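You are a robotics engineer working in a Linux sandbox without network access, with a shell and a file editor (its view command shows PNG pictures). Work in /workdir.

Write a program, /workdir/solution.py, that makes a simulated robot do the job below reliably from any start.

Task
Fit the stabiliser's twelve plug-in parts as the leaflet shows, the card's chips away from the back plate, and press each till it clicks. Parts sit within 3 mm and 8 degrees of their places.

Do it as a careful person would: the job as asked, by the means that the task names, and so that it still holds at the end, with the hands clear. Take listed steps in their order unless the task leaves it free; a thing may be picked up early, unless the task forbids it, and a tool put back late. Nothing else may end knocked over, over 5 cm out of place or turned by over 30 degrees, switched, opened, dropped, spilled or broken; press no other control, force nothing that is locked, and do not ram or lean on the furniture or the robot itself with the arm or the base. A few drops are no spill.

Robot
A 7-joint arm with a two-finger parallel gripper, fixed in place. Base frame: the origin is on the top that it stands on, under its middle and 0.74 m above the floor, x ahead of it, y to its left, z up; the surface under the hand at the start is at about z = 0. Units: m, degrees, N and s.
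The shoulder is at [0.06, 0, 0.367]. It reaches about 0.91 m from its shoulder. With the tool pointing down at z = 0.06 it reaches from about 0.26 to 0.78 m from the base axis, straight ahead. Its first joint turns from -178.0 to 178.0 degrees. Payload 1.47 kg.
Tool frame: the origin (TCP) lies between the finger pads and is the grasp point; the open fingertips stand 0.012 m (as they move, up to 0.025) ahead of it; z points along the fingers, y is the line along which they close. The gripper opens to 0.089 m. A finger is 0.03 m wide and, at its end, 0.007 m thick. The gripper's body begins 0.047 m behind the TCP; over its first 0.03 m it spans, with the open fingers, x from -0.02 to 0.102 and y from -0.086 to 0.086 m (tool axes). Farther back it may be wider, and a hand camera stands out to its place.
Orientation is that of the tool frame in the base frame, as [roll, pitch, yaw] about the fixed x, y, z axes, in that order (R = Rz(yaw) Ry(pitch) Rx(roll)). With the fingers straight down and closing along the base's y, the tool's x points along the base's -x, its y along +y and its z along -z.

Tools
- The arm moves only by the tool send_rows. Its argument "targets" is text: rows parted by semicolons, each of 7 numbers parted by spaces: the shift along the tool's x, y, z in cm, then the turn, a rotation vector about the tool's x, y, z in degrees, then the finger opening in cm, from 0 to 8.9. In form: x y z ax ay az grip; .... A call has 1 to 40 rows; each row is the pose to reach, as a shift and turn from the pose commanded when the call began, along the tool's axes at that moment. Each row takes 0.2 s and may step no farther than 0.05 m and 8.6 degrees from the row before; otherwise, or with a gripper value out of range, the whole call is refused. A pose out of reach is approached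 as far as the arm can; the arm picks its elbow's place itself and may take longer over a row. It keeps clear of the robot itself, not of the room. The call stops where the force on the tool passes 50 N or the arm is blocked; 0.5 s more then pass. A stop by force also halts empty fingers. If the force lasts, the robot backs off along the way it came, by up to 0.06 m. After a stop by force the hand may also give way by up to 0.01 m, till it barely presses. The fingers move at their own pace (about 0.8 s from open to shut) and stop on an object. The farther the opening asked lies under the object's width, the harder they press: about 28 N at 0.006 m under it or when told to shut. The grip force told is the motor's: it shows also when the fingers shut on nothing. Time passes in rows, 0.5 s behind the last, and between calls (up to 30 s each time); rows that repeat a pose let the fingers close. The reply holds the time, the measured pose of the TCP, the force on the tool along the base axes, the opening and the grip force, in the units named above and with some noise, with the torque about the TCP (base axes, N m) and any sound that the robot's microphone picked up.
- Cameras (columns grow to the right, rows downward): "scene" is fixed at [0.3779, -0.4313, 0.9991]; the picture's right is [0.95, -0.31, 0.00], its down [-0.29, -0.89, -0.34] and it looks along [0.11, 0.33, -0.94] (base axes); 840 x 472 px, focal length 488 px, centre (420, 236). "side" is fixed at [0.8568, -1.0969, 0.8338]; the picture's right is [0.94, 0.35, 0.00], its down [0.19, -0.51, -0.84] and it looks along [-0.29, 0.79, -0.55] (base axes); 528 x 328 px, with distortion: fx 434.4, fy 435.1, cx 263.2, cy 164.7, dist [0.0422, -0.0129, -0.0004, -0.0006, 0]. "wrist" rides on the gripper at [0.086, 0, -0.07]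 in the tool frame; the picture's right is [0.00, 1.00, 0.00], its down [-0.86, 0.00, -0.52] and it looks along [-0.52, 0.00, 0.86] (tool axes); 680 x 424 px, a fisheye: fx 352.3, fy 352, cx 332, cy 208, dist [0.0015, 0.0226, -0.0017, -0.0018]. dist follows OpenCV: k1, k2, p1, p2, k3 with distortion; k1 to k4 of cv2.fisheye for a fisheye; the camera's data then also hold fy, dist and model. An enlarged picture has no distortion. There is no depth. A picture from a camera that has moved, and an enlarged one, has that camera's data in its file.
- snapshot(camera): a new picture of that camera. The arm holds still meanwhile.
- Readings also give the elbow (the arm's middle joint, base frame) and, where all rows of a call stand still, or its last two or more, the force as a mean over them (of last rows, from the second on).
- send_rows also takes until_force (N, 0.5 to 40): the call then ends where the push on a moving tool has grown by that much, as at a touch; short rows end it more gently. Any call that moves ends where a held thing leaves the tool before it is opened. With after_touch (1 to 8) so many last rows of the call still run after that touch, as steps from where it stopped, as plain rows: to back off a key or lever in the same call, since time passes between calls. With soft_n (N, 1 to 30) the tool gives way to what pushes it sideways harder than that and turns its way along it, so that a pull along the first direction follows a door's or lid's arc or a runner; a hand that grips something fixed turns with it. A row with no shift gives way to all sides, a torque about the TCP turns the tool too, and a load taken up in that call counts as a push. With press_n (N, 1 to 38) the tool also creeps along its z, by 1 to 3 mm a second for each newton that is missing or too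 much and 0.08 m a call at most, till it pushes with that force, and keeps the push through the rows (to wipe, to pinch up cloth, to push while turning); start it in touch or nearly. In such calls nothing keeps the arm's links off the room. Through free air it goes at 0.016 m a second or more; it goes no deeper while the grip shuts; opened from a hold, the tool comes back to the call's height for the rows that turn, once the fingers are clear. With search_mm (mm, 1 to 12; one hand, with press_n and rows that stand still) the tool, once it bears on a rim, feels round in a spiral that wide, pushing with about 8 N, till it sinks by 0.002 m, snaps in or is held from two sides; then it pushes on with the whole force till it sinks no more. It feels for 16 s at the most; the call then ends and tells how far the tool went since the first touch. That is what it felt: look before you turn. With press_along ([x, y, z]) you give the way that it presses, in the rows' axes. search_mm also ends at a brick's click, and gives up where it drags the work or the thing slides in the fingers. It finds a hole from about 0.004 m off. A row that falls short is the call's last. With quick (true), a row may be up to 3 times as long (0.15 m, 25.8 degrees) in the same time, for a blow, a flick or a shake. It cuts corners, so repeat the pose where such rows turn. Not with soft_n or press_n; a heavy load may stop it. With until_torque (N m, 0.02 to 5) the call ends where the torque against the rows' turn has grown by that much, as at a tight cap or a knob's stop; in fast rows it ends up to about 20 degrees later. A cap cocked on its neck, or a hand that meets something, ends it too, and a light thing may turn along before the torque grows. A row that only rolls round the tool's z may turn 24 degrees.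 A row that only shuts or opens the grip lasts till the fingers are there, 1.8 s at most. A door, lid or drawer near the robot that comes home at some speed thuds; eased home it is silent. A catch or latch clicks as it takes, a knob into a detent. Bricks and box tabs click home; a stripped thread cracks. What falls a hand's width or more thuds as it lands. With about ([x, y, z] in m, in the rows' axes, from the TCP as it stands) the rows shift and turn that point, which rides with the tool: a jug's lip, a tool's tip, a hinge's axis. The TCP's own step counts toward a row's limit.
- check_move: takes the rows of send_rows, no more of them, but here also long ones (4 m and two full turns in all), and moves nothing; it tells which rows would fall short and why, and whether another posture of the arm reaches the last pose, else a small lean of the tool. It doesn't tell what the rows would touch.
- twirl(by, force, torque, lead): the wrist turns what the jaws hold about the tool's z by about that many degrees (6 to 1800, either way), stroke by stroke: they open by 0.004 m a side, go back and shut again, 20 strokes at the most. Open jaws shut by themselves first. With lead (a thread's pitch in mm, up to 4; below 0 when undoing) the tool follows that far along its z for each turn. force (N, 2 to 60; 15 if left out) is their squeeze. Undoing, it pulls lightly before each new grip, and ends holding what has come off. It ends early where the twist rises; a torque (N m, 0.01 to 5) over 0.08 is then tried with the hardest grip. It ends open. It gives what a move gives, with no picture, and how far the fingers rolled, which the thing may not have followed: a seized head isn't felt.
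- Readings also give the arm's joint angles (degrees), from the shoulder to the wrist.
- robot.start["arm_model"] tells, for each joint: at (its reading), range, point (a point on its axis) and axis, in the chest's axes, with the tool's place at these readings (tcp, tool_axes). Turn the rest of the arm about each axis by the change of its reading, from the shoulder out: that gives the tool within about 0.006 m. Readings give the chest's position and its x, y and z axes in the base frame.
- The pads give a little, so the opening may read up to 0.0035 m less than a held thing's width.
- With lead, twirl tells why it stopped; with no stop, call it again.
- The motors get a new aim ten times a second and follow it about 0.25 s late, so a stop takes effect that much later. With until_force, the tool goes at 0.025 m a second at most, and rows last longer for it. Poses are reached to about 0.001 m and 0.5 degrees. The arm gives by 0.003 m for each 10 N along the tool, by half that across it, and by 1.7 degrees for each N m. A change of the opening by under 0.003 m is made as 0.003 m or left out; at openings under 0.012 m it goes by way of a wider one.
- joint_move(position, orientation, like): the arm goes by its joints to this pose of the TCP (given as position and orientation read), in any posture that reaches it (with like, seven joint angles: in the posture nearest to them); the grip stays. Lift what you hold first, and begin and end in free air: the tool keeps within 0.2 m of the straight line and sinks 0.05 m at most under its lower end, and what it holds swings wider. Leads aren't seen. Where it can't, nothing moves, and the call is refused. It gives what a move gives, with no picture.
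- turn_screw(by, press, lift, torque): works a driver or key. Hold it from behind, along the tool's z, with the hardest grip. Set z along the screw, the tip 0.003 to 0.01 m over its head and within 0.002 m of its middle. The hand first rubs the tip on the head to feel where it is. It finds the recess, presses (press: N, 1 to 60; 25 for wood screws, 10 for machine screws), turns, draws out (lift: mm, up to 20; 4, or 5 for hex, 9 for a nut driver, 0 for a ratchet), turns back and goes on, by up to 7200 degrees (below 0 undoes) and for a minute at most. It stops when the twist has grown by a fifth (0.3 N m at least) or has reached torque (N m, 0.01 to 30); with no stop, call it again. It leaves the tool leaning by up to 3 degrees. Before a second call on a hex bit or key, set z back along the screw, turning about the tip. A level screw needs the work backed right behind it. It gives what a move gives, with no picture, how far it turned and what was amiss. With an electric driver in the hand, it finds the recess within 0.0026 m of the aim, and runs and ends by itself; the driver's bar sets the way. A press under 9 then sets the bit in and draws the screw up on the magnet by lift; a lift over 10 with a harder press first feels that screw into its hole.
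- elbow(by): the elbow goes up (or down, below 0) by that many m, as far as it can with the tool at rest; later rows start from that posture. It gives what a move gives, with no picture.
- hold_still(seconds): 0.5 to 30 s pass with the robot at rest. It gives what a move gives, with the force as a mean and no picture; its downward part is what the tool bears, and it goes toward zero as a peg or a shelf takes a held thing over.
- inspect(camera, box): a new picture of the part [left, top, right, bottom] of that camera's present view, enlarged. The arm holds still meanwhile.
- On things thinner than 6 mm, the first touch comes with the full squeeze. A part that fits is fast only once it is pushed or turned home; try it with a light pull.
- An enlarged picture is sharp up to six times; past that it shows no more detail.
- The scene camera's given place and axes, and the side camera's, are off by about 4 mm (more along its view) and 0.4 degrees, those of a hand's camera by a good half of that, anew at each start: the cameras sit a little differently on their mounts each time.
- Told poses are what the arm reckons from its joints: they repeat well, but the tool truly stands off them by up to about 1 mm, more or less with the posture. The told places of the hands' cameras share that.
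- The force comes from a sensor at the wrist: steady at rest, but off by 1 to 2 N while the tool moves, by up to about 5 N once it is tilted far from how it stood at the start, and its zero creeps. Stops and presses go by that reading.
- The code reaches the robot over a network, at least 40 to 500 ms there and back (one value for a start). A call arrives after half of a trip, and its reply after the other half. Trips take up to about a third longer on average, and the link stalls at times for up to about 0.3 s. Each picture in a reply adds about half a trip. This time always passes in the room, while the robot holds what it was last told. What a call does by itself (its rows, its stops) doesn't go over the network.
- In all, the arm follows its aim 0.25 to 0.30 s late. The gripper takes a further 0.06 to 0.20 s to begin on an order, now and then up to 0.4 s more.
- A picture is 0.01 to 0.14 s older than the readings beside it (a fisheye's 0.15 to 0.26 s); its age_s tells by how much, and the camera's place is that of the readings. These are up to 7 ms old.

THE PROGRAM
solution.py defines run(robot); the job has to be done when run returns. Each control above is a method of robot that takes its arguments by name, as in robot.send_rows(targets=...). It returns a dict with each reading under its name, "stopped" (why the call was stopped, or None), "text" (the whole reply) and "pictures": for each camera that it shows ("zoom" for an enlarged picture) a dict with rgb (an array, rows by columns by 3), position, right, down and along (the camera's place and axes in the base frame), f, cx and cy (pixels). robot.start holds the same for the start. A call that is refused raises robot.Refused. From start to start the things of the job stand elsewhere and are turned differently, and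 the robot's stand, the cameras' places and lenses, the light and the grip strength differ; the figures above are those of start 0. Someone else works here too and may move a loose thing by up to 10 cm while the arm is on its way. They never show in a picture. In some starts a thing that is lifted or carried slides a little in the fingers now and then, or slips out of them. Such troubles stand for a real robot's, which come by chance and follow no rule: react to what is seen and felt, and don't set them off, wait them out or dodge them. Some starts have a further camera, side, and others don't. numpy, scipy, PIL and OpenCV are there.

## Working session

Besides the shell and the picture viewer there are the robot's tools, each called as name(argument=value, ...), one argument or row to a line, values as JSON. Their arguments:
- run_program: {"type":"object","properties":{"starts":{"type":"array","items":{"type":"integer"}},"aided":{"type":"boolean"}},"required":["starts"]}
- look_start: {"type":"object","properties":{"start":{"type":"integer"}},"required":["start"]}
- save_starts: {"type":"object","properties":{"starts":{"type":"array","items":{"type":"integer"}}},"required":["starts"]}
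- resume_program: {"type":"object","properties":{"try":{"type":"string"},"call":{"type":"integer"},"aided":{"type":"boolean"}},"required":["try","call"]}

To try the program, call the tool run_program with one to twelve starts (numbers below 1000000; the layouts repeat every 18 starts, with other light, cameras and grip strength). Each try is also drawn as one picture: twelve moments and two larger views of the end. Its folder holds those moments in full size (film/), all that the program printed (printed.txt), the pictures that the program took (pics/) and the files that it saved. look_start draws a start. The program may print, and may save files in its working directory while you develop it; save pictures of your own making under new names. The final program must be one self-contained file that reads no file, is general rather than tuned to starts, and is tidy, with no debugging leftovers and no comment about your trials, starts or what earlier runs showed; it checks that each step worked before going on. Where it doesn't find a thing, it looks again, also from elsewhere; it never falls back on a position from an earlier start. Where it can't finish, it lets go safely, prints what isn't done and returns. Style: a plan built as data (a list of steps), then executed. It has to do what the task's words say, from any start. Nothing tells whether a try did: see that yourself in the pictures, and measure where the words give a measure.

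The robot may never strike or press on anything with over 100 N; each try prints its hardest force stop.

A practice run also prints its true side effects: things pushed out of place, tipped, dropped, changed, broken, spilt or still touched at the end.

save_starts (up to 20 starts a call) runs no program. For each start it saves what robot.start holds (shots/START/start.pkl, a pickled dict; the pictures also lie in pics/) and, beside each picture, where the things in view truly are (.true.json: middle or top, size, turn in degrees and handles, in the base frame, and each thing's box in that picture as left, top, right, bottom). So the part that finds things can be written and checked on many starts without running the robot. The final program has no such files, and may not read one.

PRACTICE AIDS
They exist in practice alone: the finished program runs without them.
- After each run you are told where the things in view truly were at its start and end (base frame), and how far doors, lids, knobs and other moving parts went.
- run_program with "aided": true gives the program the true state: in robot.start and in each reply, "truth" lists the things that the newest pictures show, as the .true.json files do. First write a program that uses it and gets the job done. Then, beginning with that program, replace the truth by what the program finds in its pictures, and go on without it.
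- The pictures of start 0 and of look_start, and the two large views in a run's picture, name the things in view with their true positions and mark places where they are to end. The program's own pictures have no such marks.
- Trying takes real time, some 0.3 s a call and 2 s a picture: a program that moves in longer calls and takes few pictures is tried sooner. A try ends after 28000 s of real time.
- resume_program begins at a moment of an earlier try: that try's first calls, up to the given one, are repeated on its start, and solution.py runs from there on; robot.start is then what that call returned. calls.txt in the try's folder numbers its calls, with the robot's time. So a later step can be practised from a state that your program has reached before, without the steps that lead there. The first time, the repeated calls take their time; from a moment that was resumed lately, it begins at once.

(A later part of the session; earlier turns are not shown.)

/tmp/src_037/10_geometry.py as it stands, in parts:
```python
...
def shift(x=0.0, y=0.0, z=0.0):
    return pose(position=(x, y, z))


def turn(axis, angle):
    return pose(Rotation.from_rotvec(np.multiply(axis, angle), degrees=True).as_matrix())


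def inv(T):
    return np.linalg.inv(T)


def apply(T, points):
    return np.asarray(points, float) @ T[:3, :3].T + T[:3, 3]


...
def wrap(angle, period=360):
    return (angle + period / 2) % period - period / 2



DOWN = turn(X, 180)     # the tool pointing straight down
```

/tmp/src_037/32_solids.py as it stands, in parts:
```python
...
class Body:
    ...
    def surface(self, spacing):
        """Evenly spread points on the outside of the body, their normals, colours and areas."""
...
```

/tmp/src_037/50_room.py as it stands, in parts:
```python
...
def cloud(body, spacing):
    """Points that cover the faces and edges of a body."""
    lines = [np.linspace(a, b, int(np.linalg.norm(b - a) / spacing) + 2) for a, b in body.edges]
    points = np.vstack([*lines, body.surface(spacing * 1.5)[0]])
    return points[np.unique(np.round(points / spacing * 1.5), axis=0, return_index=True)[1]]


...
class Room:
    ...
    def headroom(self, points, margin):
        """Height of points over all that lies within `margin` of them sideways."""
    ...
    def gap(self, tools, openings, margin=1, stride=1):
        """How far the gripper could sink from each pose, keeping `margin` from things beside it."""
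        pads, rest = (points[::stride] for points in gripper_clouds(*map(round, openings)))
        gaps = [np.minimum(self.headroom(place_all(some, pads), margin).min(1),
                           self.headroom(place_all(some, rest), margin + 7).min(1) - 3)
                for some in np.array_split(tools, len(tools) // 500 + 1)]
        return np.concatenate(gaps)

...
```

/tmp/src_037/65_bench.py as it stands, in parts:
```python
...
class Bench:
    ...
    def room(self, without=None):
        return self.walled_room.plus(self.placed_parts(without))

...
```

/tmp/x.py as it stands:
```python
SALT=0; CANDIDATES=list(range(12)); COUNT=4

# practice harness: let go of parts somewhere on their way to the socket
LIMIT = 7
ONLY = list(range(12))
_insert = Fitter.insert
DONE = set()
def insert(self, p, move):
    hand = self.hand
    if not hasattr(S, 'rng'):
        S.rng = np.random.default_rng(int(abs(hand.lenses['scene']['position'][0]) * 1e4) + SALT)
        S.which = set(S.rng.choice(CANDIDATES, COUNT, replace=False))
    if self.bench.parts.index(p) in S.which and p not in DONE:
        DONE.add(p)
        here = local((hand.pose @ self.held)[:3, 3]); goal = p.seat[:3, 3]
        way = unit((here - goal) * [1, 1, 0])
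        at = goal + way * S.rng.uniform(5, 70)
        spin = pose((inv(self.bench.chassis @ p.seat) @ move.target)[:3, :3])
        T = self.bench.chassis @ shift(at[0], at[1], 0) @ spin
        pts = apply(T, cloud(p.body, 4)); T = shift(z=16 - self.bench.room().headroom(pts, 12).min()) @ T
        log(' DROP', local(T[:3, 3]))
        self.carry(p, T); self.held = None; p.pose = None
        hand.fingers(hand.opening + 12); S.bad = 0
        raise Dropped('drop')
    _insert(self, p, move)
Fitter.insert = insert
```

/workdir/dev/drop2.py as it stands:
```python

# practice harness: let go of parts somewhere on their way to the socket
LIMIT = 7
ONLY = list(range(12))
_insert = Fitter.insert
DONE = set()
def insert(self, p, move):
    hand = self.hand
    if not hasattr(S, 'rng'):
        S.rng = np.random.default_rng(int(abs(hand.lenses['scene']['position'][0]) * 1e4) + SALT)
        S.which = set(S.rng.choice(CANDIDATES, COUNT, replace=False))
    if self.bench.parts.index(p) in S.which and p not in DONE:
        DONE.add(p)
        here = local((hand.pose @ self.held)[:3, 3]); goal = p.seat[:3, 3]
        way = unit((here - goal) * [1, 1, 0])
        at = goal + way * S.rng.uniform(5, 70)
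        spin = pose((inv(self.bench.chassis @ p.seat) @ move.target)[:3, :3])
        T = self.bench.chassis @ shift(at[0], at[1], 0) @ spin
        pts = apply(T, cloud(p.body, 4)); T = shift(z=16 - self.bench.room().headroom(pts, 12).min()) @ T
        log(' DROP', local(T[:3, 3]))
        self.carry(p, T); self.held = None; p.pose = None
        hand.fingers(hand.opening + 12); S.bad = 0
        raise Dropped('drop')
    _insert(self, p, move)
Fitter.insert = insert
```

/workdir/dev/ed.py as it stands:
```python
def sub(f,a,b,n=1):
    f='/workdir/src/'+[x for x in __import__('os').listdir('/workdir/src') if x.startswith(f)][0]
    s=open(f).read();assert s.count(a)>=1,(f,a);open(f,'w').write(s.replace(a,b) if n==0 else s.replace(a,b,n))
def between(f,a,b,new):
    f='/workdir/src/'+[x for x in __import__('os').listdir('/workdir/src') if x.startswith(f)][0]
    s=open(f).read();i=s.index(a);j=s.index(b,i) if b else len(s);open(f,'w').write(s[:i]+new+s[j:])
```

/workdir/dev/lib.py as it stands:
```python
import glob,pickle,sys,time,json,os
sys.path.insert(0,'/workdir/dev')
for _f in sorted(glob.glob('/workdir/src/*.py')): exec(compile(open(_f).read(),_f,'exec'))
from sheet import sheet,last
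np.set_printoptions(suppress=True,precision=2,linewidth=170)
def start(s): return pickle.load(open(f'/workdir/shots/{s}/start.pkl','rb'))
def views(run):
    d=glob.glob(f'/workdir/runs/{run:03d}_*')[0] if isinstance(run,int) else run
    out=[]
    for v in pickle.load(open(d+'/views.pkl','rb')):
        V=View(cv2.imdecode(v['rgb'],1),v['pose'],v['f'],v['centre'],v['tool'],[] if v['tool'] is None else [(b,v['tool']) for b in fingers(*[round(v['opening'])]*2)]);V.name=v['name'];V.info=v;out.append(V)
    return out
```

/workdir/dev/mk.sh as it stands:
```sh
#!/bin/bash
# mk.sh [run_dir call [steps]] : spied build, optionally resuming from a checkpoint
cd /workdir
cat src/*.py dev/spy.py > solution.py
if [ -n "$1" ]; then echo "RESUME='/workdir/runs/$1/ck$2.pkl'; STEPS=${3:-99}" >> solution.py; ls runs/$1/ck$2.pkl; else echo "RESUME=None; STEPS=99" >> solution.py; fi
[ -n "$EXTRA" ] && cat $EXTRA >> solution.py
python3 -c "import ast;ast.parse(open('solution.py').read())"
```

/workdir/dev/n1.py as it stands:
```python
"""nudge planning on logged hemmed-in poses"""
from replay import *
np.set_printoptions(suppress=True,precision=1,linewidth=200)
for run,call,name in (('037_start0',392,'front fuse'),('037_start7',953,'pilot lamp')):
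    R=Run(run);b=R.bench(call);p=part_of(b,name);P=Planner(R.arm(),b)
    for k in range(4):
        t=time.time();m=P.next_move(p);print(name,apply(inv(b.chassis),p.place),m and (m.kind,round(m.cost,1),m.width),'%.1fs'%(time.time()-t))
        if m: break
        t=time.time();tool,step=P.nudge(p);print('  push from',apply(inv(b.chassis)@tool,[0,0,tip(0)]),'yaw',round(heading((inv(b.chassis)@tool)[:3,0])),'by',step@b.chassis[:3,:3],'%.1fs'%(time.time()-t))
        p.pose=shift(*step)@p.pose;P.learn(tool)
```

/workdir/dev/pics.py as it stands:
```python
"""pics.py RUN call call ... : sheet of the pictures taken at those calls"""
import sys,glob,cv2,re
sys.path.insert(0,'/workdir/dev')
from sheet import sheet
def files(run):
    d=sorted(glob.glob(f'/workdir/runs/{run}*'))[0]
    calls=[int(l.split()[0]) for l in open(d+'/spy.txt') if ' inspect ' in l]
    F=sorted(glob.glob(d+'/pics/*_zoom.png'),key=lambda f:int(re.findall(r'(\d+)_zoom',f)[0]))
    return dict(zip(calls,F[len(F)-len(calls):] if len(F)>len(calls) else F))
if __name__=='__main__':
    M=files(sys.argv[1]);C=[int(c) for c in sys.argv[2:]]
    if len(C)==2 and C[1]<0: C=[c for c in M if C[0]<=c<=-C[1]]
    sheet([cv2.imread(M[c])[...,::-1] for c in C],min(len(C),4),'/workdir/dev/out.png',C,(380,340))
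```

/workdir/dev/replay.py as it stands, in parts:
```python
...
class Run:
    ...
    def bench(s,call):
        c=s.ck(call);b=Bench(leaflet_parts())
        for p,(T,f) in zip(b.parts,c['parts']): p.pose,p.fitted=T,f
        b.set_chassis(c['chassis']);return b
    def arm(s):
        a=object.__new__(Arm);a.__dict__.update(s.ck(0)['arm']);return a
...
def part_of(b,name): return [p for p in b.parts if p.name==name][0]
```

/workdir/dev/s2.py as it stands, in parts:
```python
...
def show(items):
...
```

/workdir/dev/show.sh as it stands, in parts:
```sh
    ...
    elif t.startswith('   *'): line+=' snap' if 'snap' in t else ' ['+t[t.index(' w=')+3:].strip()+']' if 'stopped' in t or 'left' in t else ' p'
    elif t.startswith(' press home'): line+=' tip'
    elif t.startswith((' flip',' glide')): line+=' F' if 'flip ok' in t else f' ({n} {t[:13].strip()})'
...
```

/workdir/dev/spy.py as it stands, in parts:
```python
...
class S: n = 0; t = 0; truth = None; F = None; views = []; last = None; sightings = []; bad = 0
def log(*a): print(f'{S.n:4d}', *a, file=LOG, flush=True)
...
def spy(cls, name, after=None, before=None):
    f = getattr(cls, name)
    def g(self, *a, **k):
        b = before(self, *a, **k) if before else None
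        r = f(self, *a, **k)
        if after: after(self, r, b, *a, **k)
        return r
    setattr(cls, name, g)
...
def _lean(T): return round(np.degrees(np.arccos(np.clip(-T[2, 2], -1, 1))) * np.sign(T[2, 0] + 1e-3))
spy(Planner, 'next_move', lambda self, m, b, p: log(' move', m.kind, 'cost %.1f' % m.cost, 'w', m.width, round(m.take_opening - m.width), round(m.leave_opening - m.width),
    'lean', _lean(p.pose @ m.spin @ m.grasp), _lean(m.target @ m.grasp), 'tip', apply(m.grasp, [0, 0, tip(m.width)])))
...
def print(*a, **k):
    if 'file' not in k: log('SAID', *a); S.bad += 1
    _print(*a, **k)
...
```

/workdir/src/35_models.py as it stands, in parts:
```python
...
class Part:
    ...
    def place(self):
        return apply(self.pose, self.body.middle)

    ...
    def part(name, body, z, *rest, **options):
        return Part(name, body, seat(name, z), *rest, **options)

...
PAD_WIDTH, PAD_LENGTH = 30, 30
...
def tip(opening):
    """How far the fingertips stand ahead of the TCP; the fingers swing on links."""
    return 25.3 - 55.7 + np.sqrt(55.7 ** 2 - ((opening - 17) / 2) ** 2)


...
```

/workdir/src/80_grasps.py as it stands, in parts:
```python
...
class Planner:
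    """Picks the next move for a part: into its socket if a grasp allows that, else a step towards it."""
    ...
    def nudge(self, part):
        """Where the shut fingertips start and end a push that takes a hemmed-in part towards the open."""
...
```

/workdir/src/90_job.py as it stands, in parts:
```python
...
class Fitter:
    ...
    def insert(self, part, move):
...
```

```bash
cd /workdir/dev && cat > n3.py <<'E'
from replay import *
np.set_printoptions(suppress=True,precision=1,linewidth=200)
R=Run('037_start0');b=R.bench(392);part=part_of(b,'front fuse');P=Planner(R.arm(),b);room=b.room(part)
points, normals = part.body.surface(2)[:2]
core, points = apply(part.pose, points - 1.5 * normals), apply(part.pose, points)
for way in range(0,360,15):
    frame = shift(*part.place) @ turn(Z, way)
    steps, local = np.arange(0, 46, 3)[:, None] * frame[:3, 0], apply(inv(frame), points)
    sunk, height = (room.headroom(core + steps[:, None], 0) < 0).sum(1), room.headroom(part.place + steps, 0)
    out=[]
    for (yaw, thick, wide), side, rise in itertools.product(((0, 15, 7), (90, 7, 15)), (0, -.8, .8), (3,)):
        rear = local[np.abs(local[:, 1] - side * wide) < wide + 2, 0].min()
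        tool = frame @ shift(rear - thick - 2, side * wide, rise) @ turn(Z, yaw) @ DOWN @ shift(z=-tip(0))
        free = room.gap(np.array([shift(*step) @ tool for step in steps]), (0, 0), stride=3) > 0.7
        out.append(np.logical_and.accumulate(free).sum())
    print(wrap(way+45),sunk[:6],height[:6],np.array(out))
E
timeout 300 python3 -u n3.py
```

```text
45.0 [4 0 0 0 0 0] [5. 5. 5. 5. 5. 5.] [0 0 0 0 0 0]
60.0 [4 0 0 0 0 0] [5. 5. 5. 5. 5. 5.] [0 0 0 0 0 0]
75.0 [4 0 0 0 0 0] [5. 5. 5. 5. 5. 5.] [0 0 0 0 0 0]
90.0 [4 0 0 0 0 0] [5. 5. 5. 5. 5. 5.] [0 0 0 0 0 0]
105.0 [4 0 0 0 0 0] [5. 5. 5. 5. 5. 5.] [0 0 0 0 0 0]
120.0 [4 2 0 0 0 0] [5. 5. 5. 5. 5. 5.] [0 2 0 0 0 0]
135.0 [4 6 6 7 6 2] [5. 5. 5. 5. 5. 5.] [ 4  5  1  1 16  0]
150.0 [ 4 12 15 24 32 38] [5. 5. 5. 5. 5. 5.] [ 5 11  2  2 15  0]
165.0 [ 4 17 31 54 74 98] [5. 5. 5. 5. 5. 5.] [ 8 11  5  4 11  1]
-180.0 [  4  24  52  82 118 148] [  5.    5.    5.    5.    5.  -18.2] [ 9 11  7  6 10  3]
-165.0 [  4  28  65 108 149 192] [  5.    5.    5.    5.  -18.1 -18.1] [9 8 7 7 8 5]
-150.0 [  4  33  75 123 171 217] [  5.    5.    5.    5.  -18.1 -18.1] [8 7 8 7 6 5]
-135.0 [  4  35  78 131 179 226] [  5.    5.    5.    5.  -18.1 -18.1] [7 6 8 6 4 6]
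-120.0 [  4  33  77 128 174 204] [  5.    5.    5.    5.  -18.1 -18.1] [6 5 6 4 2 5]
-105.0 [  4  33  66 113 154 183] [  5.   5.   5.   5. -18. -18.] [5 4 6 3 1 5]
-90.0 [  4  28  55  89 126 151] [  5.   5.   5.   5.   5. -18.] [5 4 7 4 0 6]
-75.0 [  4  19  37  60  88 115] [5. 5. 5. 5. 5. 5.] [6 4 8 3 0 8]
-60.0 [ 4 14 24 33 42 56] [5. 5. 5. 5. 5. 5.] [ 5  0  9  0  0 12]
-45.0 [ 4  7 10 11 11 11] [5. 5. 5. 5. 5. 5.] [ 0  0 16  0  0 16]
-30.0 [4 1 2 0 0 0] [5. 5. 5. 5. 5. 5.] [0 0 0 0 0 0]
-15.0 [4 0 0 0 0 0] [5. 5. 5. 5. 5. 5.] [0 0 0 0 0 0]
0.0 [4 0 0 0 0 0] [5. 5. 5. 5. 5. 5.] [0 0 0 0 0 0]
15.0 [4 0 0 0 0 0] [5. 5. 5. 5. 5. 5.] [0 0 0 0 0 0]
30.0 [4 0 0 0 0 0] [5. 5. 5. 5. 5. 5.] [0 0 0 0 0 0]
```

```bash
cd /workdir/dev && cat > /tmp/e.py <<'E'
import sys; sys.path.insert(0,'/workdir/dev')
from ed import *
between('80','        points, normals = part.body.surface(2)[:2]','        pushes = []','''        points = apply(part.pose, cloud(part.body, 2))
        core, upper = part.place + 0.75 * (points - part.place) + Z, points[points[:, 2] > part.place[2]]
''')
E
python3 /tmp/e.py; timeout 300 python3 -u n1.py
```

```text
front fuse [-119.1 -140.2   16. ] None 12.3s
  push from [ -90.7 -151.5   19. ] yaw 45 by [-31.8  31.8   0. ] 0.2s
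front fuse [-150.9 -108.4   16. ] ('seat', np.float64(9.7), 37.8) 0.9s
pilot lamp [ 16.3 -59.2  31.1] None 2.4s
  push from [ -5.4 -47.2  34.1] yaw -90 by [ 9. -0.  0.] 0.2s
pilot lamp [ 25.3 -59.2  31.1] None 2.2sTraceback (most recent call last):
  File "/workdir/dev/n1.py", line 9, in <module>
    t=time.time();tool,step=P.nudge(p);print('  push from',apply(inv(b.chassis)@tool,[0,0,tip(0)]),'yaw',round(heading((inv(b.chassis)@tool)[:3,0])),'by',step@b.chassis[:3,:3],'%.1fs'%(time.time()-t))
                            ~~~~~~~^^^
  File "/workdir/src/80_grasps.py", line 247, in nudge
    raise Trouble("the fingers cannot get at it")
lib.Trouble: the fingers cannot get at it
```

```bash
cd /workdir/dev && cat > /tmp/e.py <<'E'
import sys; sys.path.insert(0,'/workdir/dev')
from ed import *
between('80','    def nudge(self, part):','        if pushes:','''    def nudge(self, part):
        """The shut fingertips' pose beside a hemmed-in part, and the shift that pushes it towards the open."""
        room = self.bench.room(part)
        points = apply(part.pose, cloud(part.body, 2))
        core, upper = part.place + 0.75 * (points - part.place) + Z, points[points[:, 2] > part.place[2]]
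        flanks, top = ((0, PAD_WIDTH / 2, 7), (90, 7, PAD_WIDTH / 2)), upper[:, 2].max() - part.place[2]
        pushes = []
        for way in range(0, 360, 15):
            frame = shift(*part.place) @ turn(Z, way)
            steps, local = np.arange(0, 46, 3)[:, None] * frame[:3, 0], apply(inv(frame), points)
            sunk, height = (room.headroom(core + steps[:, None], 0) < 0).sum(1), room.headroom(part.place + steps, 0)
            slides = (sunk <= sunk[0]) & (height < height[0] + 2)
            hemmed = np.mean([room.headroom(upper + steps[:, None], margin) < 0 for margin in (6, 12, 18)], (0, 2))
            for (yaw, ahead, aside), side, rise in itertools.product(flanks, (0, -0.8, 0.8), (0, 0.65)):
                rear = local[np.abs(local[:, 1] - side * aside) < aside + 2, 0].min()
                tool = frame @ shift(rear - ahead - 2, side * aside, rise * top + tip(0)) @ turn(Z, yaw) @ DOWN
                free = room.gap(np.array([shift(*step) @ tool for step in steps]), (0, 0), stride=3) > 0.7
                for i in np.flatnonzero(np.logical_and.accumulate(free & slides))[3:]:
                    cost = 10 * hemmed[i] + abs(side) + rise + i / 30
                    pushes += [(cost, tool @ turn(Z, roll), steps[i]) for roll in (0, 180)]
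''')
E
python3 /tmp/e.py; timeout 300 python3 -u n1.py
```

```text
front fuse [-119.1 -140.2   16. ] None 13.3s
  push from [ -90.7 -151.5   19.3] yaw 45 by [-31.8  31.8   0. ] 0.2s
front fuse [-150.9 -108.4   16. ] ('seat', np.float64(9.7), 37.8) 1.1s
pilot lamp [ 16.3 -59.2  31.1] None 2.8s
  push from [ 23.2 -85.2  36.2] yaw -75 by [-3.9 14.5  0. ] 0.3s
pilot lamp [ 12.4 -44.7  31.1] None 2.5s
  push from [ 18.  -69.8  36.3] yaw -90 by [0. 9. 0.] 0.3s
pilot lamp [ 12.4 -35.7  31.1] ('lying', np.float64(21.7), 16) 2.5s
```

```bash
cd /workdir && grep -c REFUSED runs/037_start7/log.txt runs/037_start0/log.txt; ls runs/037_start7/ck94* runs/037_start0/ck38*; sed -n '943,946p' runs/037_start7/calls.txt | cut -c1-150; sed -n '943,945p' runs/037_start7/spy.txt | cut -c1-150;  sed -n '385,388p' runs/037_start0/calls.txt | cut -c1-150; sed -n '385,387p' runs/037_start0/spy.txt | cut -c1-150
python3 - <<'E'
import sys; sys.path.insert(0,'/workdir/dev')
s=open('/workdir/dev/spy.py').read()
s=s.replace("spy(Planner, 'next_move', lambda self, m, b, p: log(' move',","spy(Planner, 'nudge', lambda self, r, b, p: log(' nudge', local(apply(r[0], [0, 0, tip(0)])), r[1] @ S.F.bench.chassis[:3, :3]))\nspy(Planner, 'next_move', lambda self, m, b, p: m and log(' move',")
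open('/workdir/dev/spy.py','w').write(s)
s=open('/workdir/dev/show.sh').read()
s=s.replace("    elif t.startswith(' press home')","    elif t.startswith(' nudge'): line+=f' ({n} NUDGE)'\n    elif t.startswith(' press home')")
open('/workdir/dev/show.sh','w').write(s)
E
dev/mk.sh 037_start7 944 1
```

```text
runs/037_start7/log.txt:1
runs/037_start0/log.txt:0
runs/037_start0/ck386.pkl
runs/037_start7/ck944.pkl
943 1725.6 s send_rows
944 1727.2 s send_rows
945 1728.4 s hold_still
946 1728.8 s inspect
944 send_rows 2 {} t=1725.6 p=[422.9 270.9 138.1] F=[-0.6, -0.4, 0.7] w=88.9/0.0    q=[ 43  14  -8 138  36  24  93]
945 send_rows 4 {} t=1727.2 p=[423.7 301.6 123.9] F=[0.1, -0.9, 0.7] w=88.9/0.1    q=[ 61  23 -20 126  10  35 124]
946 hold_still  {'seconds': 0.5} t=1728.4 p=[423.6 301.6 124. ] F=[0.1, -0.8, 0.7] w=88.9/0.0    q=[ 60  23 -20 126  10  35 124]
385 714.5 s send_rows
386 715.5 s send_rows
387 716.6 s send_rows
388 717.8 s hold_still
385 send_rows 2 {} t=714.5 p=[353.1 -96.7 116.7] F=[0.1, 0.5, -0.4] w=88.8/0.0    q=[-27   6   7 149   3  40   7]
386 send_rows 2 {} t=715.5 p=[353.  -96.6 126.5] F=[-0.1, 0.6, -0.6] w=88.8/0.0    q=[-27   4   7 149   4  41   7]
387 send_rows 2 {} t=716.6 p=[353.1 -96.7 115.9] F=[0.0, 0.5, -0.3] w=88.8/0.0    q=[-26   6   7 149   3  39   7]
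runs/037_start7/ck944.pkl
```

resume_program(
  try="037_start7",
  call=943,
  aided=true,
)

```text
start 7: the program ran to its end; ended at 1777 s after 31 calls; force stops 0; side effects: none; picture: runs/038_start7/film.png
truly, at the start (base frame, m): blue relay middle [0.53, 0.408, 0.022], turned -63.0 degrees; orange relay middle [0.725, 0.338, 0.022], turned -164.0 degrees; black relay middle [0.625, 0.309, 0.022], turned -56.0 degrees; cartridge fuse middle [0.59, 0.392, 0.023], turned -135.0 degrees; cartridge fuse middle [0.64, 0.442, 0.023], turned -135.0 degrees; fuse cover middle [0.437, 0.42, 0.023], turned 146.0 degrees; control card middle [0.386, 0.066, 0.034], turned -135.0 degrees; green link block middle [0.385, 0.131, 0.018], turned -60.0 degrees; grey link block middle [0.248, 0.168, 0.018], turned 175.0 degrees; pilot lamp middle [0.295, 0.263, 0.019], turned -56.0 degrees; heat sink middle [0.334, -0.015, 0.016], turned -163.0 degrees; trimmer cap middle [0.233, 0.217, 0.019], turned -119.0 degrees; stabiliser leaflet middle [0.664, 0.057, 0.133], turned -135.0 degrees; stabiliser chassis middle [0.482, 0.239, 0.036], turned -135.0 degrees; stabiliser job board middle [0.474, 0.247, 0.011], turned -135.0 degrees
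truly, at the end (base frame, m): blue relay middle [0.546, 0.297, 0.045], turned 45.0 degrees; orange relay middle [0.512, 0.264, 0.045], turned -135.0 degrees; black relay middle [0.479, 0.231, 0.045], turned 45.0 degrees; cartridge fuse middle [0.501, 0.324, 0.036], turned -135.0 degrees; cartridge fuse middle [0.482, 0.342, 0.036], turned -135.0 degrees; fuse cover middle [0.491, 0.333, 0.035], turned -135.0 degrees; control card middle [0.436, 0.184, 0.046], turned -135.0 degrees; green link block middle [0.435, 0.294, 0.035], turned -135.0 degrees; grey link block middle [0.402, 0.261, 0.035], turned -135.0 degrees; pilot lamp middle [0.462, 0.271, 0.036], turned -80.0 degrees; heat sink middle [0.43, 0.233, 0.036], turned -135.0 degrees; trimmer cap middle [0.375, 0.22, 0.041], turned -136.0 degrees; stabiliser chassis middle [0.483, 0.24, 0.036], turned -135.0 degrees; stabiliser job board middle [0.474, 0.248, 0.011], turned -135.0 degrees; stabiliser leaflet middle [0.664, 0.057, 0.133], turned -135.0 degrees
All twelve parts are fitted.
```

```bash
cd /workdir && cat runs/038_start7/log.txt | cut -c1-200; cut -c1-170 runs/038_start7/spy.txt | sed -n '8,22p'
```

```text
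 944 PILOT LAMP real 0
 951  study True ['0.83/1.02/0.41', '0.85/1.05/0.41'] at [  0.7 -51.7  35.6] up [ 0  0 10] truth-est [ 0.7 -0.9  0.3]
 951  move seat cost 2.0 w 16 10 16 lean 0 0 tip [-8.  -0.  11.3]
 954  glance 0.79 [ 0.4  0.3 -0. ]
 961  picked 15.6 28N
 966  in hand [0.1 0.1 0.1] truth-est [ 1.2 -0.3  0.5]
 967  socket [-0.6  0.4 -0.1  0.   0.   0.1]
 970    *  F=[-2.1, -0.8, 15.7] w=15.6/27.6 snap  
 971    *  F=[0.2, -0.3, 0.9] w=15.6/27.8   
 971  release; off seat [-0.7  0.  -0.4] [ 0.2 -0.3  0.9]
 975  seated True 0.85 [-0.5 -0.3 -0.7 -0.5  0.   0.2] truth-est [ 1.2 -0.6  0.4]
 975 SAID All twelve parts are fitted.
 975 END real 26
952 send_rows 16 {} t=1742.4 p=[448.6 268.9 104.9] F=[-0.1, -0.6, 0.9] w=26.2/0.1    q=[ 17  24  17 128 -14  29 -78]
953 hold_still  {'seconds': 0.5} t=1743.6 p=[448.6 269.  105.1] F=[-0.1, -0.8, 0.9] w=26.2/0.0    q=[ 17  24  17 128 -14  29 -78]
954 inspect {'camera': 'wrist', 'box': [296, 151, 382, 231]}
955 send_rows 2 {} t=1745.1 p=[448.9 269.2  89.9] F=[-0.2, -0.9, 0.7] w=26.2/0.1    q=[ 18  27  16 127 -15  28 -78]
956 send_rows 8 {'until_force': 5} t=1747.4 p=[450.  270.1  61.8] F=[-0.2, -0.9, 1.1] w=26.2/0.1    q=[ 19  31  14 126 -18  24 -76]
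957 send_rows 2 {} t=1748.5 p=[448.5 269.5  61.7] F=[-0.3, -0.8, 1.1] w=26.2/0.1    q=[ 19  31  14 127 -18  24 -76]
958 send_rows 2 {} t=1749.7 p=[449.7 269.7  61.7] F=[-0.2, -0.9, 0.8] w=26.2/0.1    q=[ 19  31  14 126 -18  24 -76]
959 send_rows 4 {'until_force': 3} t=1751.3 p=[448.8 268.5  59.6] F=[-0.2, -1.0, 0.7] w=26.2/0.0    q=[ 19  32  14 127 -18  24 -76]
960 send_rows 2 {} t=1752.8 p=[448.9 268.8  59.6] F=[-0.3, -0.8, 1.1] w=15.6/27.1    q=[ 19  32  14 126 -18  24 -76]
961 send_rows 5 {} t=1754.5 p=[448.6 268.8  85.1] F=[-0.4, -1.0, 0.8] w=15.6/27.7    q=[ 18  28  16 127 -16  27 -77]
962 send_rows 1 {} t=1755.5 p=[448.7 268.4  96.9] F=[-0.4, -0.8, 0.7] w=15.6/28.1    q=[ 17  26  17 127 -15  29 -78]
963 send_rows 18 {} t=1759.8 p=[451.4 273.7  88.3] F=[-0.1, -0.5, 0.7] w=15.6/28.1    q=[ 40  27  -4 126   4  28  22]
964 send_rows 10 {} t=1762.6 p=[453.9 276.2  81.5] F=[-0.2, -0.6, 0.7] w=15.6/27.9    q=[ 50  29 -14 125  15  27  59]
965 hold_still  {'seconds': 0.5} t=1763.7 p=[453.9 276.2  81.6] F=[-0.1, -0.5, 0.7] w=15.6/27.4    q=[ 50  29 -14 125  15  27  59]
966 inspect {'camera': 'wrist', 'box': [279, 195, 419, 321]}
```

```bash
cd /workdir && (echo "SALT=0; CANDIDATES=[2,3,4,7,8,9,10,11]; COUNT=4"; cat dev/drop2.py; cat <<'E'
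_nm = Planner.next_move; NUDGED = set()
def nm(self, p):
    if p in DONE and p not in NUDGED and len(NUDGED) < 1:
        NUDGED.add(p); return None
    return _nm(self, p)
Planner.next_move = nm
E
) > /tmp/x.py && EXTRA=/tmp/x.py dev/mk.sh
```

```text
(no output)
```

run_program(
  starts=[0,1,4,6,7,9,10,13],
  aided=true,
)

```text
start 0: the program ran to its end; ended at 1214 s after 664 calls; force stops 0; side effects: none; picture: runs/039_start0/film.png
truly, at the start (base frame, m): blue relay middle [0.442, 0.187, 0.022], turned 33.0 degrees; orange relay middle [0.343, -0.02, 0.022], turned 61.0 degrees; black relay middle [0.486, 0.152, 0.022], turned 28.0 degrees; cartridge fuse middle [0.385, 0.025, 0.023], turned -45.0 degrees; cartridge fuse middle [0.336, 0.074, 0.023], turned -45.0 degrees; fuse cover middle [0.318, -0.09, 0.023], turned 93.0 degrees; control card middle [0.712, -0.179, 0.034], turned -45.0 degrees; green link block middle [0.645, -0.004, 0.018], turned -33.0 degrees; grey link block middle [0.683, -0.289, 0.018], turned -125.0 degrees; pilot lamp middle [0.565, -0.273, 0.019], turned -105.0 degrees; heat sink middle [0.511, -0.232, 0.016], turned 57.0 degrees; trimmer cap middle [0.771, -0.23, 0.019], turned 14.0 degrees; stabiliser chassis middle [0.539, -0.083, 0.036], turned -45.0 degrees; stabiliser leaflet middle [0.721, 0.099, 0.133], turned -45.0 degrees; stabiliser job board middle [0.53, -0.092, 0.011], turned -45.0 degrees
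truly, at the end (base frame, m): blue relay middle [0.482, -0.02, 0.045], turned 135.0 degrees; orange relay middle [0.515, -0.054, 0.045], turned 135.0 degrees; black relay middle [0.548, -0.087, 0.046], turned 135.0 degrees; cartridge fuse middle [0.429, -0.049, 0.032], turned 112.0 degrees; cartridge fuse middle [0.437, -0.084, 0.037], turned -45.0 degrees; fuse cover middle [0.443, -0.078, 0.044], turned 134.0 degrees; control card middle [0.712, -0.179, 0.034], turned -45.0 degrees; green link block middle [0.646, -0.004, 0.018], turned -33.0 degrees; grey link block middle [0.683, -0.289, 0.018], turned -125.0 degrees; pilot lamp middle [0.566, -0.277, 0.019], turned -82.0 degrees; heat sink middle [0.511, -0.232, 0.016], turned 57.0 degrees; trimmer cap middle [0.771, -0.23, 0.019], turned 14.0 degrees; stabiliser chassis middle [0.54, -0.084, 0.036], turned -45.0 degrees; stabiliser job board middle [0.531, -0.092, 0.011], turned -45.0 degrees; stabiliser leaflet middle [0.721, 0.099, 0.133], turned -45.0 degrees
rear fuse: drop
front fuse: drop
fuse cover: it does not click home
fuse cover: it does not click home
fuse cover: it does not click home
fuse cover: it does not click home
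fuse cover: the fingers did not close on it
fuse cover: it does not click home
Could not fit the fuse cover: it does not click home.
Not done: fit the fuse cover; fit the control card; fit the green link block; fit the grey link block; fit the trimmer cap; fit the heat sink; fit the pilot lamp; check the finished board; take the hand clear
51, in call
    if S.bad > LIMIT or time.time() - S.t > 3000: raise RuntimeError('dev limit')
                                                  ^^^^^^^^^^^^^^^^^^^^^^^^^^^^^^^
RuntimeError: dev limit

start 1: the program ran to its end; ended at 1857 s after 905 calls; force stops 0; side effects: none; picture: runs/039_start1/film.png
truly, at the start (base frame, m): blue relay middle [0.424, 0.12, 0.022], turned 22.0 degrees; orange relay middle [0.425, 0.046, 0.022], turned 20.0 degrees; black relay middle [0.65, -0.081, 0.022], turned 21.0 degrees; cartridge fuse middle [0.385, -0.046, 0.023], turned -45.0 degrees; cartridge fuse middle [0.336, 0.004, 0.023], turned -45.0 degrees; fuse cover middle [0.32, -0.066, 0.023], turned 33.0 degrees; control card middle [0.712, -0.25, 0.034], turned -45.0 degrees; green link block middle [0.75, -0.237, 0.018], turned -166.0 degrees; grey link block middle [0.488, -0.316, 0.018], turned -64.0 degrees; pilot lamp middle [0.675, -0.371, 0.019], turned -144.0 degrees; heat sink middle [0.778, -0.302, 0.016], turned -173.0 degrees; trimmer cap middle [0.725, -0.31, 0.019], turned 69.0 degrees; stabiliser chassis middle [0.539, -0.154, 0.036], turned -45.0 degrees; stabiliser job board middle [0.53, -0.163, 0.011], turned -45.0 degrees; stabiliser leaflet middle [0.721, 0.028, 0.133], turned -45.0 degrees
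truly, at the end (base frame, m): blue relay middle [0.482, -0.091, 0.045], turned -45.0 degrees; orange relay middle [0.515, -0.124, 0.045], turned -45.0 degrees; black relay middle [0.548, -0.158, 0.046], turned -45.0 degrees; cartridge fuse middle [0.437, -0.155, 0.036], turned 135.0 degrees; cartridge fuse middle [0.455, -0.136, 0.036], turned -45.0 degrees; fuse cover middle [0.446, -0.146, 0.035], turned 45.0 degrees; control card middle [0.595, -0.2, 0.046], turned -45.0 degrees; green link block middle [0.485, -0.201, 0.035], turned -45.0 degrees; grey link block middle [0.518, -0.235, 0.035], turned 135.0 degrees; pilot lamp middle [0.507, -0.175, 0.036], turned -171.0 degrees; heat sink middle [0.546, -0.206, 0.036], turned 135.0 degrees; trimmer cap middle [0.559, -0.262, 0.041], turned -155.0 degrees
blue relay: it slipped out of the fingers
black relay: it slipped out of the fingers
rear fuse: drop
front fuse: drop
green link block: drop
pilot lamp: drop
All twelve parts are fitted.

start 4: the program ran to its end; ended at 1449 s after 775 calls; force stops 0; side effects: none; picture: runs/039_start4/film.png
truly, at the start (base frame, m): blue relay middle [0.408, 0.151, 0.022], turned 51.0 degrees; orange relay middle [0.25, 0.27, 0.022], turned 102.0 degrees; black relay middle [0.339, 0.343, 0.022], turned 76.0 degrees; cartridge fuse middle [0.305, 0.24, 0.023], turned 0.0 degrees; cartridge fuse middle [0.235, 0.24, 0.023], turned 0.0 degrees; fuse cover middle [0.3, 0.168, 0.023], turned 0.0 degrees; control card middle [0.68, 0.326, 0.034], turned 0.0 degrees; green link block middle [0.571, 0.395, 0.018], turned -20.0 degrees; grey link block middle [0.769, 0.367, 0.018], turned 91.0 degrees; pilot lamp middle [0.638, 0.082, 0.008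], turned -124.0 degrees; heat sink middle [0.585, 0.145, 0.016], turned 11.0 degrees; trimmer cap middle [0.721, 0.288, 0.019], turned 140.0 degrees
truly, at the end (base frame, m): blue relay middle [0.405, 0.276, 0.045], turned -180.0 degrees; orange relay middle [0.452, 0.276, 0.045], turned 0.0 degrees; black relay middle [0.499, 0.276, 0.045], turned -180.0 degrees; cartridge fuse middle [0.419, 0.225, 0.036], turned 0.0 degrees; cartridge fuse middle [0.419, 0.199, 0.036], turned 0.0 degrees; fuse cover middle [0.418, 0.212, 0.035], turned 90.0 degrees; control card middle [0.562, 0.279, 0.046], turned 0.0 degrees; green link block middle [0.485, 0.2, 0.035], turned 0.0 degrees; grey link block middle [0.532, 0.2, 0.035], turned 0.0 degrees; pilot lamp middle [0.482, 0.235, 0.036], turned -4.0 degrees; heat sink middle [0.532, 0.24, 0.036], turned 0.0 degrees; trimmer cap middle [0.58, 0.21, 0.041], turned -80.0 degrees
rear fuse: drop
front fuse: drop
green link block: drop
trimmer cap: drop
All twelve parts are fitted.

start 6: the program ran to its end; ended at 2390 s after 1100 calls; force stops 0; side effects: none; picture: runs/039_start6/film.png
truly, at the start (base frame, m): blue relay middle [0.503, -0.146, 0.022], turned -151.0 degrees; orange relay middle [0.742, -0.111, 0.022], turned 88.0 degrees; black relay middle [0.72, -0.274, 0.022], turned 84.0 degrees; cartridge fuse middle [0.695, -0.24, 0.023], turned -180.0 degrees; cartridge fuse middle [0.765, -0.24, 0.023], turned -180.0 degrees; fuse cover middle [0.663, -0.112, 0.023], turned -50.0 degrees; control card middle [0.32, -0.326, 0.034], turned 180.0 degrees; green link block middle [0.668, -0.274, 0.018], turned -134.0 degrees; grey link block middle [0.233, -0.369, 0.018], turned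 -107.0 degrees; pilot lamp middle [0.448, -0.146, 0.019], turned -96.0 degrees; heat sink middle [0.285, -0.384, 0.016], turned -156.0 degrees; trimmer cap middle [0.37, -0.111, 0.019], turned -16.0 degrees; stabiliser leaflet middle [0.522, -0.528, 0.133], turned 179.0 degrees; stabiliser chassis middle [0.51, -0.272, 0.036], turned 180.0 degrees; stabiliser job board middle [0.51, -0.26, 0.011], turned 180.0 degrees
truly, at the end (base frame, m): blue relay middle [0.595, -0.277, 0.045], turned 0.0 degrees; orange relay middle [0.548, -0.276, 0.045], turned 0.0 degrees; black relay middle [0.501, -0.277, 0.045], turned -180.0 degrees; cartridge fuse middle [0.583, -0.225, 0.036], turned 180.0 degrees; cartridge fuse middle [0.583, -0.199, 0.036], turned 0.0 degrees; fuse cover middle [0.582, -0.212, 0.035], turned 180.0 degrees; control card middle [0.438, -0.279, 0.046], turned 180.0 degrees; green link block middle [0.515, -0.2, 0.035], turned -1.0 degrees; grey link block middle [0.468, -0.2, 0.035], turned 0.0 degrees; pilot lamp middle [0.54, -0.2, 0.031], turned 38.0 degrees; heat sink middle [0.468, -0.24, 0.036], turned 0.0 degrees; trimmer cap middle [0.42, -0.21, 0.041], turned -134.0 degrees; stabiliser chassis middle [0.51, -0.272, 0.036], turned 180.0 degrees; stabiliser job board middle [0.51, -0.26, 0.011], turned 180.0 degrees; stabiliser leaflet middle [0.522, -0.528, 0.133], turned 179.0 degrees
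black relay: it no longer lies where it was seen
rear fuse: drop
front fuse: drop
trimmer cap: drop
pilot lamp: drop
Could not fit the pilot lamp: no hold on it suits its socket.
Not done: fit the pilot lamp; check the finished board; take the hand clear

start 7: the program ran to its end; ended at 772 s after 397 calls; force stops 0; side effects: none; picture: runs/039_start7/film.png
truly, at the start (base frame, m): blue relay middle [0.53, 0.408, 0.022], turned -63.0 degrees; orange relay middle [0.725, 0.338, 0.022], turned -164.0 degrees; black relay middle [0.625, 0.309, 0.022], turned -56.0 degrees; cartridge fuse middle [0.59, 0.392, 0.023], turned -135.0 degrees; cartridge fuse middle [0.64, 0.442, 0.023], turned -135.0 degrees; fuse cover middle [0.437, 0.42, 0.023], turned 146.0 degrees; control card middle [0.386, 0.066, 0.034], turned -135.0 degrees; green link block middle [0.385, 0.131, 0.018], turned -60.0 degrees; grey link block middle [0.248, 0.168, 0.018], turned 175.0 degrees; pilot lamp middle [0.295, 0.263, 0.019], turned -56.0 degrees; heat sink middle [0.334, -0.015, 0.016], turned -163.0 degrees; trimmer cap middle [0.233, 0.217, 0.019], turned -119.0 degrees; stabiliser leaflet middle [0.664, 0.057, 0.133], turned -135.0 degrees; stabiliser chassis middle [0.482, 0.239, 0.036], turned -135.0 degrees; stabiliser job board middle [0.474, 0.247, 0.011], turned -135.0 degrees
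truly, at the end (base frame, m): blue relay middle [0.546, 0.296, 0.045], turned 45.0 degrees; orange relay middle [0.512, 0.263, 0.045], turned 45.0 degrees; black relay middle [0.479, 0.23, 0.045], turned 45.0 degrees; cartridge fuse middle [0.511, 0.335, 0.04], turned 54.0 degrees; cartridge fuse middle [0.64, 0.442, 0.023], turned -135.0 degrees; fuse cover middle [0.437, 0.42, 0.023], turned 146.0 degrees; control card middle [0.386, 0.066, 0.034], turned -135.0 degrees; green link block middle [0.385, 0.131, 0.018], turned -60.0 degrees; grey link block middle [0.248, 0.168, 0.018], turned 175.0 degrees; pilot lamp middle [0.298, 0.265, 0.019], turned 32.0 degrees; heat sink middle [0.335, -0.015, 0.016], turned -163.0 degrees; trimmer cap middle [0.233, 0.217, 0.019], turned -119.0 degrees; stabiliser chassis middle [0.482, 0.239, 0.036], turned -135.0 degrees; stabiliser job board middle [0.474, 0.248, 0.011], turned -135.0 degrees; stabiliser leaflet middle [0.664, 0.057, 0.133], turned -135.0 degrees
black relay: it slipped out of the fingers
black relay: it slipped out of the fingers
rear fuse: drop
rear fuse: the fingers cannot get at it
rear fuse: the fingers cannot get at it
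rear fuse: the fingers cannot get at it
rear fuse: the fingers cannot get at it
rear fuse: the fingers cannot get at it
Could not fit the rear fuse: the fingers cannot get at it.
Not done: fit the rear fuse; fit the front fuse; fit the fuse cover; fit the control card; fit the green link block; fit the grey link block; fit the trimmer cap; fit the heat sink; fit the pilot lamp; check the finished board; take the hand clear
51, in call
    if S.bad > LIMIT or time.time() - S.t > 3000: raise RuntimeError('dev limit')
                                                  ^^^^^^^^^^^^^^^^^^^^^^^^^^^^^^^
RuntimeError: dev limit

start 9: the program ran to its end; ended at 1822 s after 971 calls; force stops 0; side effects: none; picture: runs/039_start9/film.png
truly, at the start (base frame, m): blue relay middle [0.272, 0.144, 0.022], turned 166.0 degrees; orange relay middle [0.25, 0.329, 0.022], turned -175.0 degrees; black relay middle [0.311, 0.369, 0.018], turned 90.0 degrees; cartridge fuse middle [0.305, 0.19, 0.023], turned 0.0 degrees; cartridge fuse middle [0.235, 0.19, 0.023], turned 0.0 degrees; fuse cover middle [0.384, 0.08, 0.023], turned 172.0 degrees; control card middle [0.68, 0.276, 0.034], turned 0.0 degrees; green link block middle [0.67, 0.31, 0.018], turned -43.0 degrees; grey link block middle [0.734, 0.339, 0.018], turned -118.0 degrees; pilot lamp middle [0.626, 0.074, 0.019], turned -140.0 degrees; heat sink middle [0.769, 0.285, 0.016], turned -59.0 degrees; trimmer cap middle [0.757, 0.197, 0.019], turned 141.0 degrees
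truly, at the end (base frame, m): blue relay middle [0.405, 0.225, 0.045], turned 180.0 degrees; orange relay middle [0.452, 0.226, 0.045], turned 0.0 degrees; black relay middle [0.499, 0.225, 0.045], turned -180.0 degrees; cartridge fuse middle [0.418, 0.149, 0.036], turned 180.0 degrees; cartridge fuse middle [0.418, 0.175, 0.037], turned 0.0 degrees; fuse cover middle [0.418, 0.162, 0.035], turned -180.0 degrees; control card middle [0.562, 0.228, 0.046], turned 0.0 degrees; green link block middle [0.485, 0.15, 0.035], turned -1.0 degrees; grey link block middle [0.532, 0.149, 0.035], turned 0.0 degrees; pilot lamp middle [0.482, 0.185, 0.036], turned -101.0 degrees; heat sink middle [0.532, 0.189, 0.036], turned 179.0 degrees; trimmer cap middle [0.58, 0.159, 0.041], turned 14.0 degrees
black relay: drop
rear fuse: drop
rear fuse: it does not click home
front fuse: the fingers did not close on it
green link block: the fingers met something on their way down
grey link block: drop
pilot lamp: it no longer lies where it was seen
pilot lamp: drop
All twelve parts are fitted.

start 10: the program ran to its end; ended at 2666 s after 1292 calls; force stops 0; side effects: none; picture: runs/039_start10/film.png
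truly, at the start (base frame, m): blue relay middle [0.286, 0.239, 0.022], turned 50.0 degrees; orange relay middle [0.169, 0.448, 0.022], turned 21.0 degrees; black relay middle [0.419, 0.449, 0.022], turned 73.0 degrees; cartridge fuse middle [0.255, 0.29, 0.023], turned 0.0 degrees; cartridge fuse middle [0.185, 0.29, 0.023], turned 0.0 degrees; fuse cover middle [0.262, 0.172, 0.023], turned -173.0 degrees; control card middle [0.63, 0.376, 0.034], turned 0.0 degrees; green link block middle [0.495, 0.444, 0.018], turned 104.0 degrees; grey link block middle [0.67, 0.43, 0.018], turned -171.0 degrees; pilot lamp middle [0.727, 0.242, 0.019], turned -126.0 degrees; heat sink middle [0.59, 0.227, 0.016], turned 167.0 degrees; trimmer cap middle [0.649, 0.232, 0.019], turned -86.0 degrees; stabiliser chassis middle [0.44, 0.322, 0.036], turned 0.0 degrees; stabiliser job board middle [0.44, 0.31, 0.011], turned 0.0 degrees; stabiliser leaflet middle [0.44, 0.58, 0.133], turned 0.0 degrees
truly, at the end (base frame, m): blue relay middle [0.355, 0.327, 0.045], turned -180.0 degrees; orange relay middle [0.402, 0.326, 0.045], turned 0.0 degrees; black relay middle [0.449, 0.327, 0.045], turned -180.0 degrees; cartridge fuse middle [0.369, 0.249, 0.036], turned 0.0 degrees; cartridge fuse middle [0.368, 0.275, 0.036], turned 180.0 degrees; fuse cover middle [0.368, 0.262, 0.035], turned -90.0 degrees; control card middle [0.512, 0.329, 0.046], turned 0.0 degrees; green link block middle [0.435, 0.25, 0.035], turned 0.0 degrees; grey link block middle [0.482, 0.25, 0.035], turned -180.0 degrees; pilot lamp middle [0.432, 0.285, 0.036], turned 33.0 degrees; heat sink middle [0.467, 0.271, 0.028], turned 22.0 degrees; trimmer cap middle [0.53, 0.26, 0.041], turned -136.0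 degrees
black relay: it does not go into its socket
front fuse: drop
green link block: drop
trimmer cap: it no longer lies where it was seen
heat sink: drop
heat sink: it is not to be found
pilot lamp: drop
All twelve parts are fitted.

start 13: the program ran to its end; ended at 1590 s after 940 calls; force stops 1, the hardest at 50 N; side effects: none; picture: runs/039_start13/film.png
truly, at the start (base frame, m): blue relay middle [0.211, 0.355, 0.022], turned 116.0 degrees; orange relay middle [0.201, 0.436, 0.022], turned 56.0 degrees; black relay middle [0.273, 0.343, 0.022], turned 137.0 degrees; cartridge fuse middle [0.255, 0.29, 0.023], turned 0.0 degrees; cartridge fuse middle [0.185, 0.29, 0.023], turned 0.0 degrees; fuse cover middle [0.269, 0.192, 0.023], turned 121.0 degrees; control card middle [0.63, 0.376, 0.034], turned 0.0 degrees; green link block middle [0.595, 0.437, 0.018], turned -62.0 degrees; grey link block middle [0.63, 0.164, 0.018], turned -133.0 degrees; pilot lamp middle [0.59, 0.171, 0.019], turned 57.0 degrees; heat sink middle [0.674, 0.43, 0.016], turned 2.0 degrees; trimmer cap middle [0.497, 0.193, 0.019], turned -38.0 degrees; stabiliser chassis middle [0.44, 0.322, 0.036], turned 0.0 degrees; stabiliser job board middle [0.44, 0.31, 0.011], turned 0.0 degrees; stabiliser leaflet middle [0.44, 0.58, 0.133], turned 0.0 degrees
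truly, at the end (base frame, m): blue relay middle [0.355, 0.327, 0.045], turned 180.0 degrees; orange relay middle [0.402, 0.326, 0.046], turned -179.0 degrees; black relay middle [0.449, 0.326, 0.045], turned -180.0 degrees; cartridge fuse middle [0.369, 0.249, 0.036], turned 180.0 degrees; cartridge fuse middle [0.368, 0.275, 0.037], turned 180.0 degrees; fuse cover middle [0.368, 0.262, 0.035], turned 180.0 degrees; control card middle [0.512, 0.329, 0.046], turned 0.0 degrees; green link block middle [0.435, 0.25, 0.035], turned 180.0 degrees; grey link block middle [0.482, 0.25, 0.035], turned 0.0 degrees; pilot lamp middle [0.432, 0.285, 0.036], turned 63.0 degrees; heat sink middle [0.482, 0.29, 0.036], turned -180.0 degrees; trimmer cap middle [0.53, 0.26, 0.041], turned 41.0 degrees
front fuse: it slipped out of the fingers
green link block: drop
grey link block: drop
grey link block: it slipped out of the fingers
heat sink: drop
heat sink: it slipped out of the fingers
pilot lamp: drop
All twelve parts are fitted.
```

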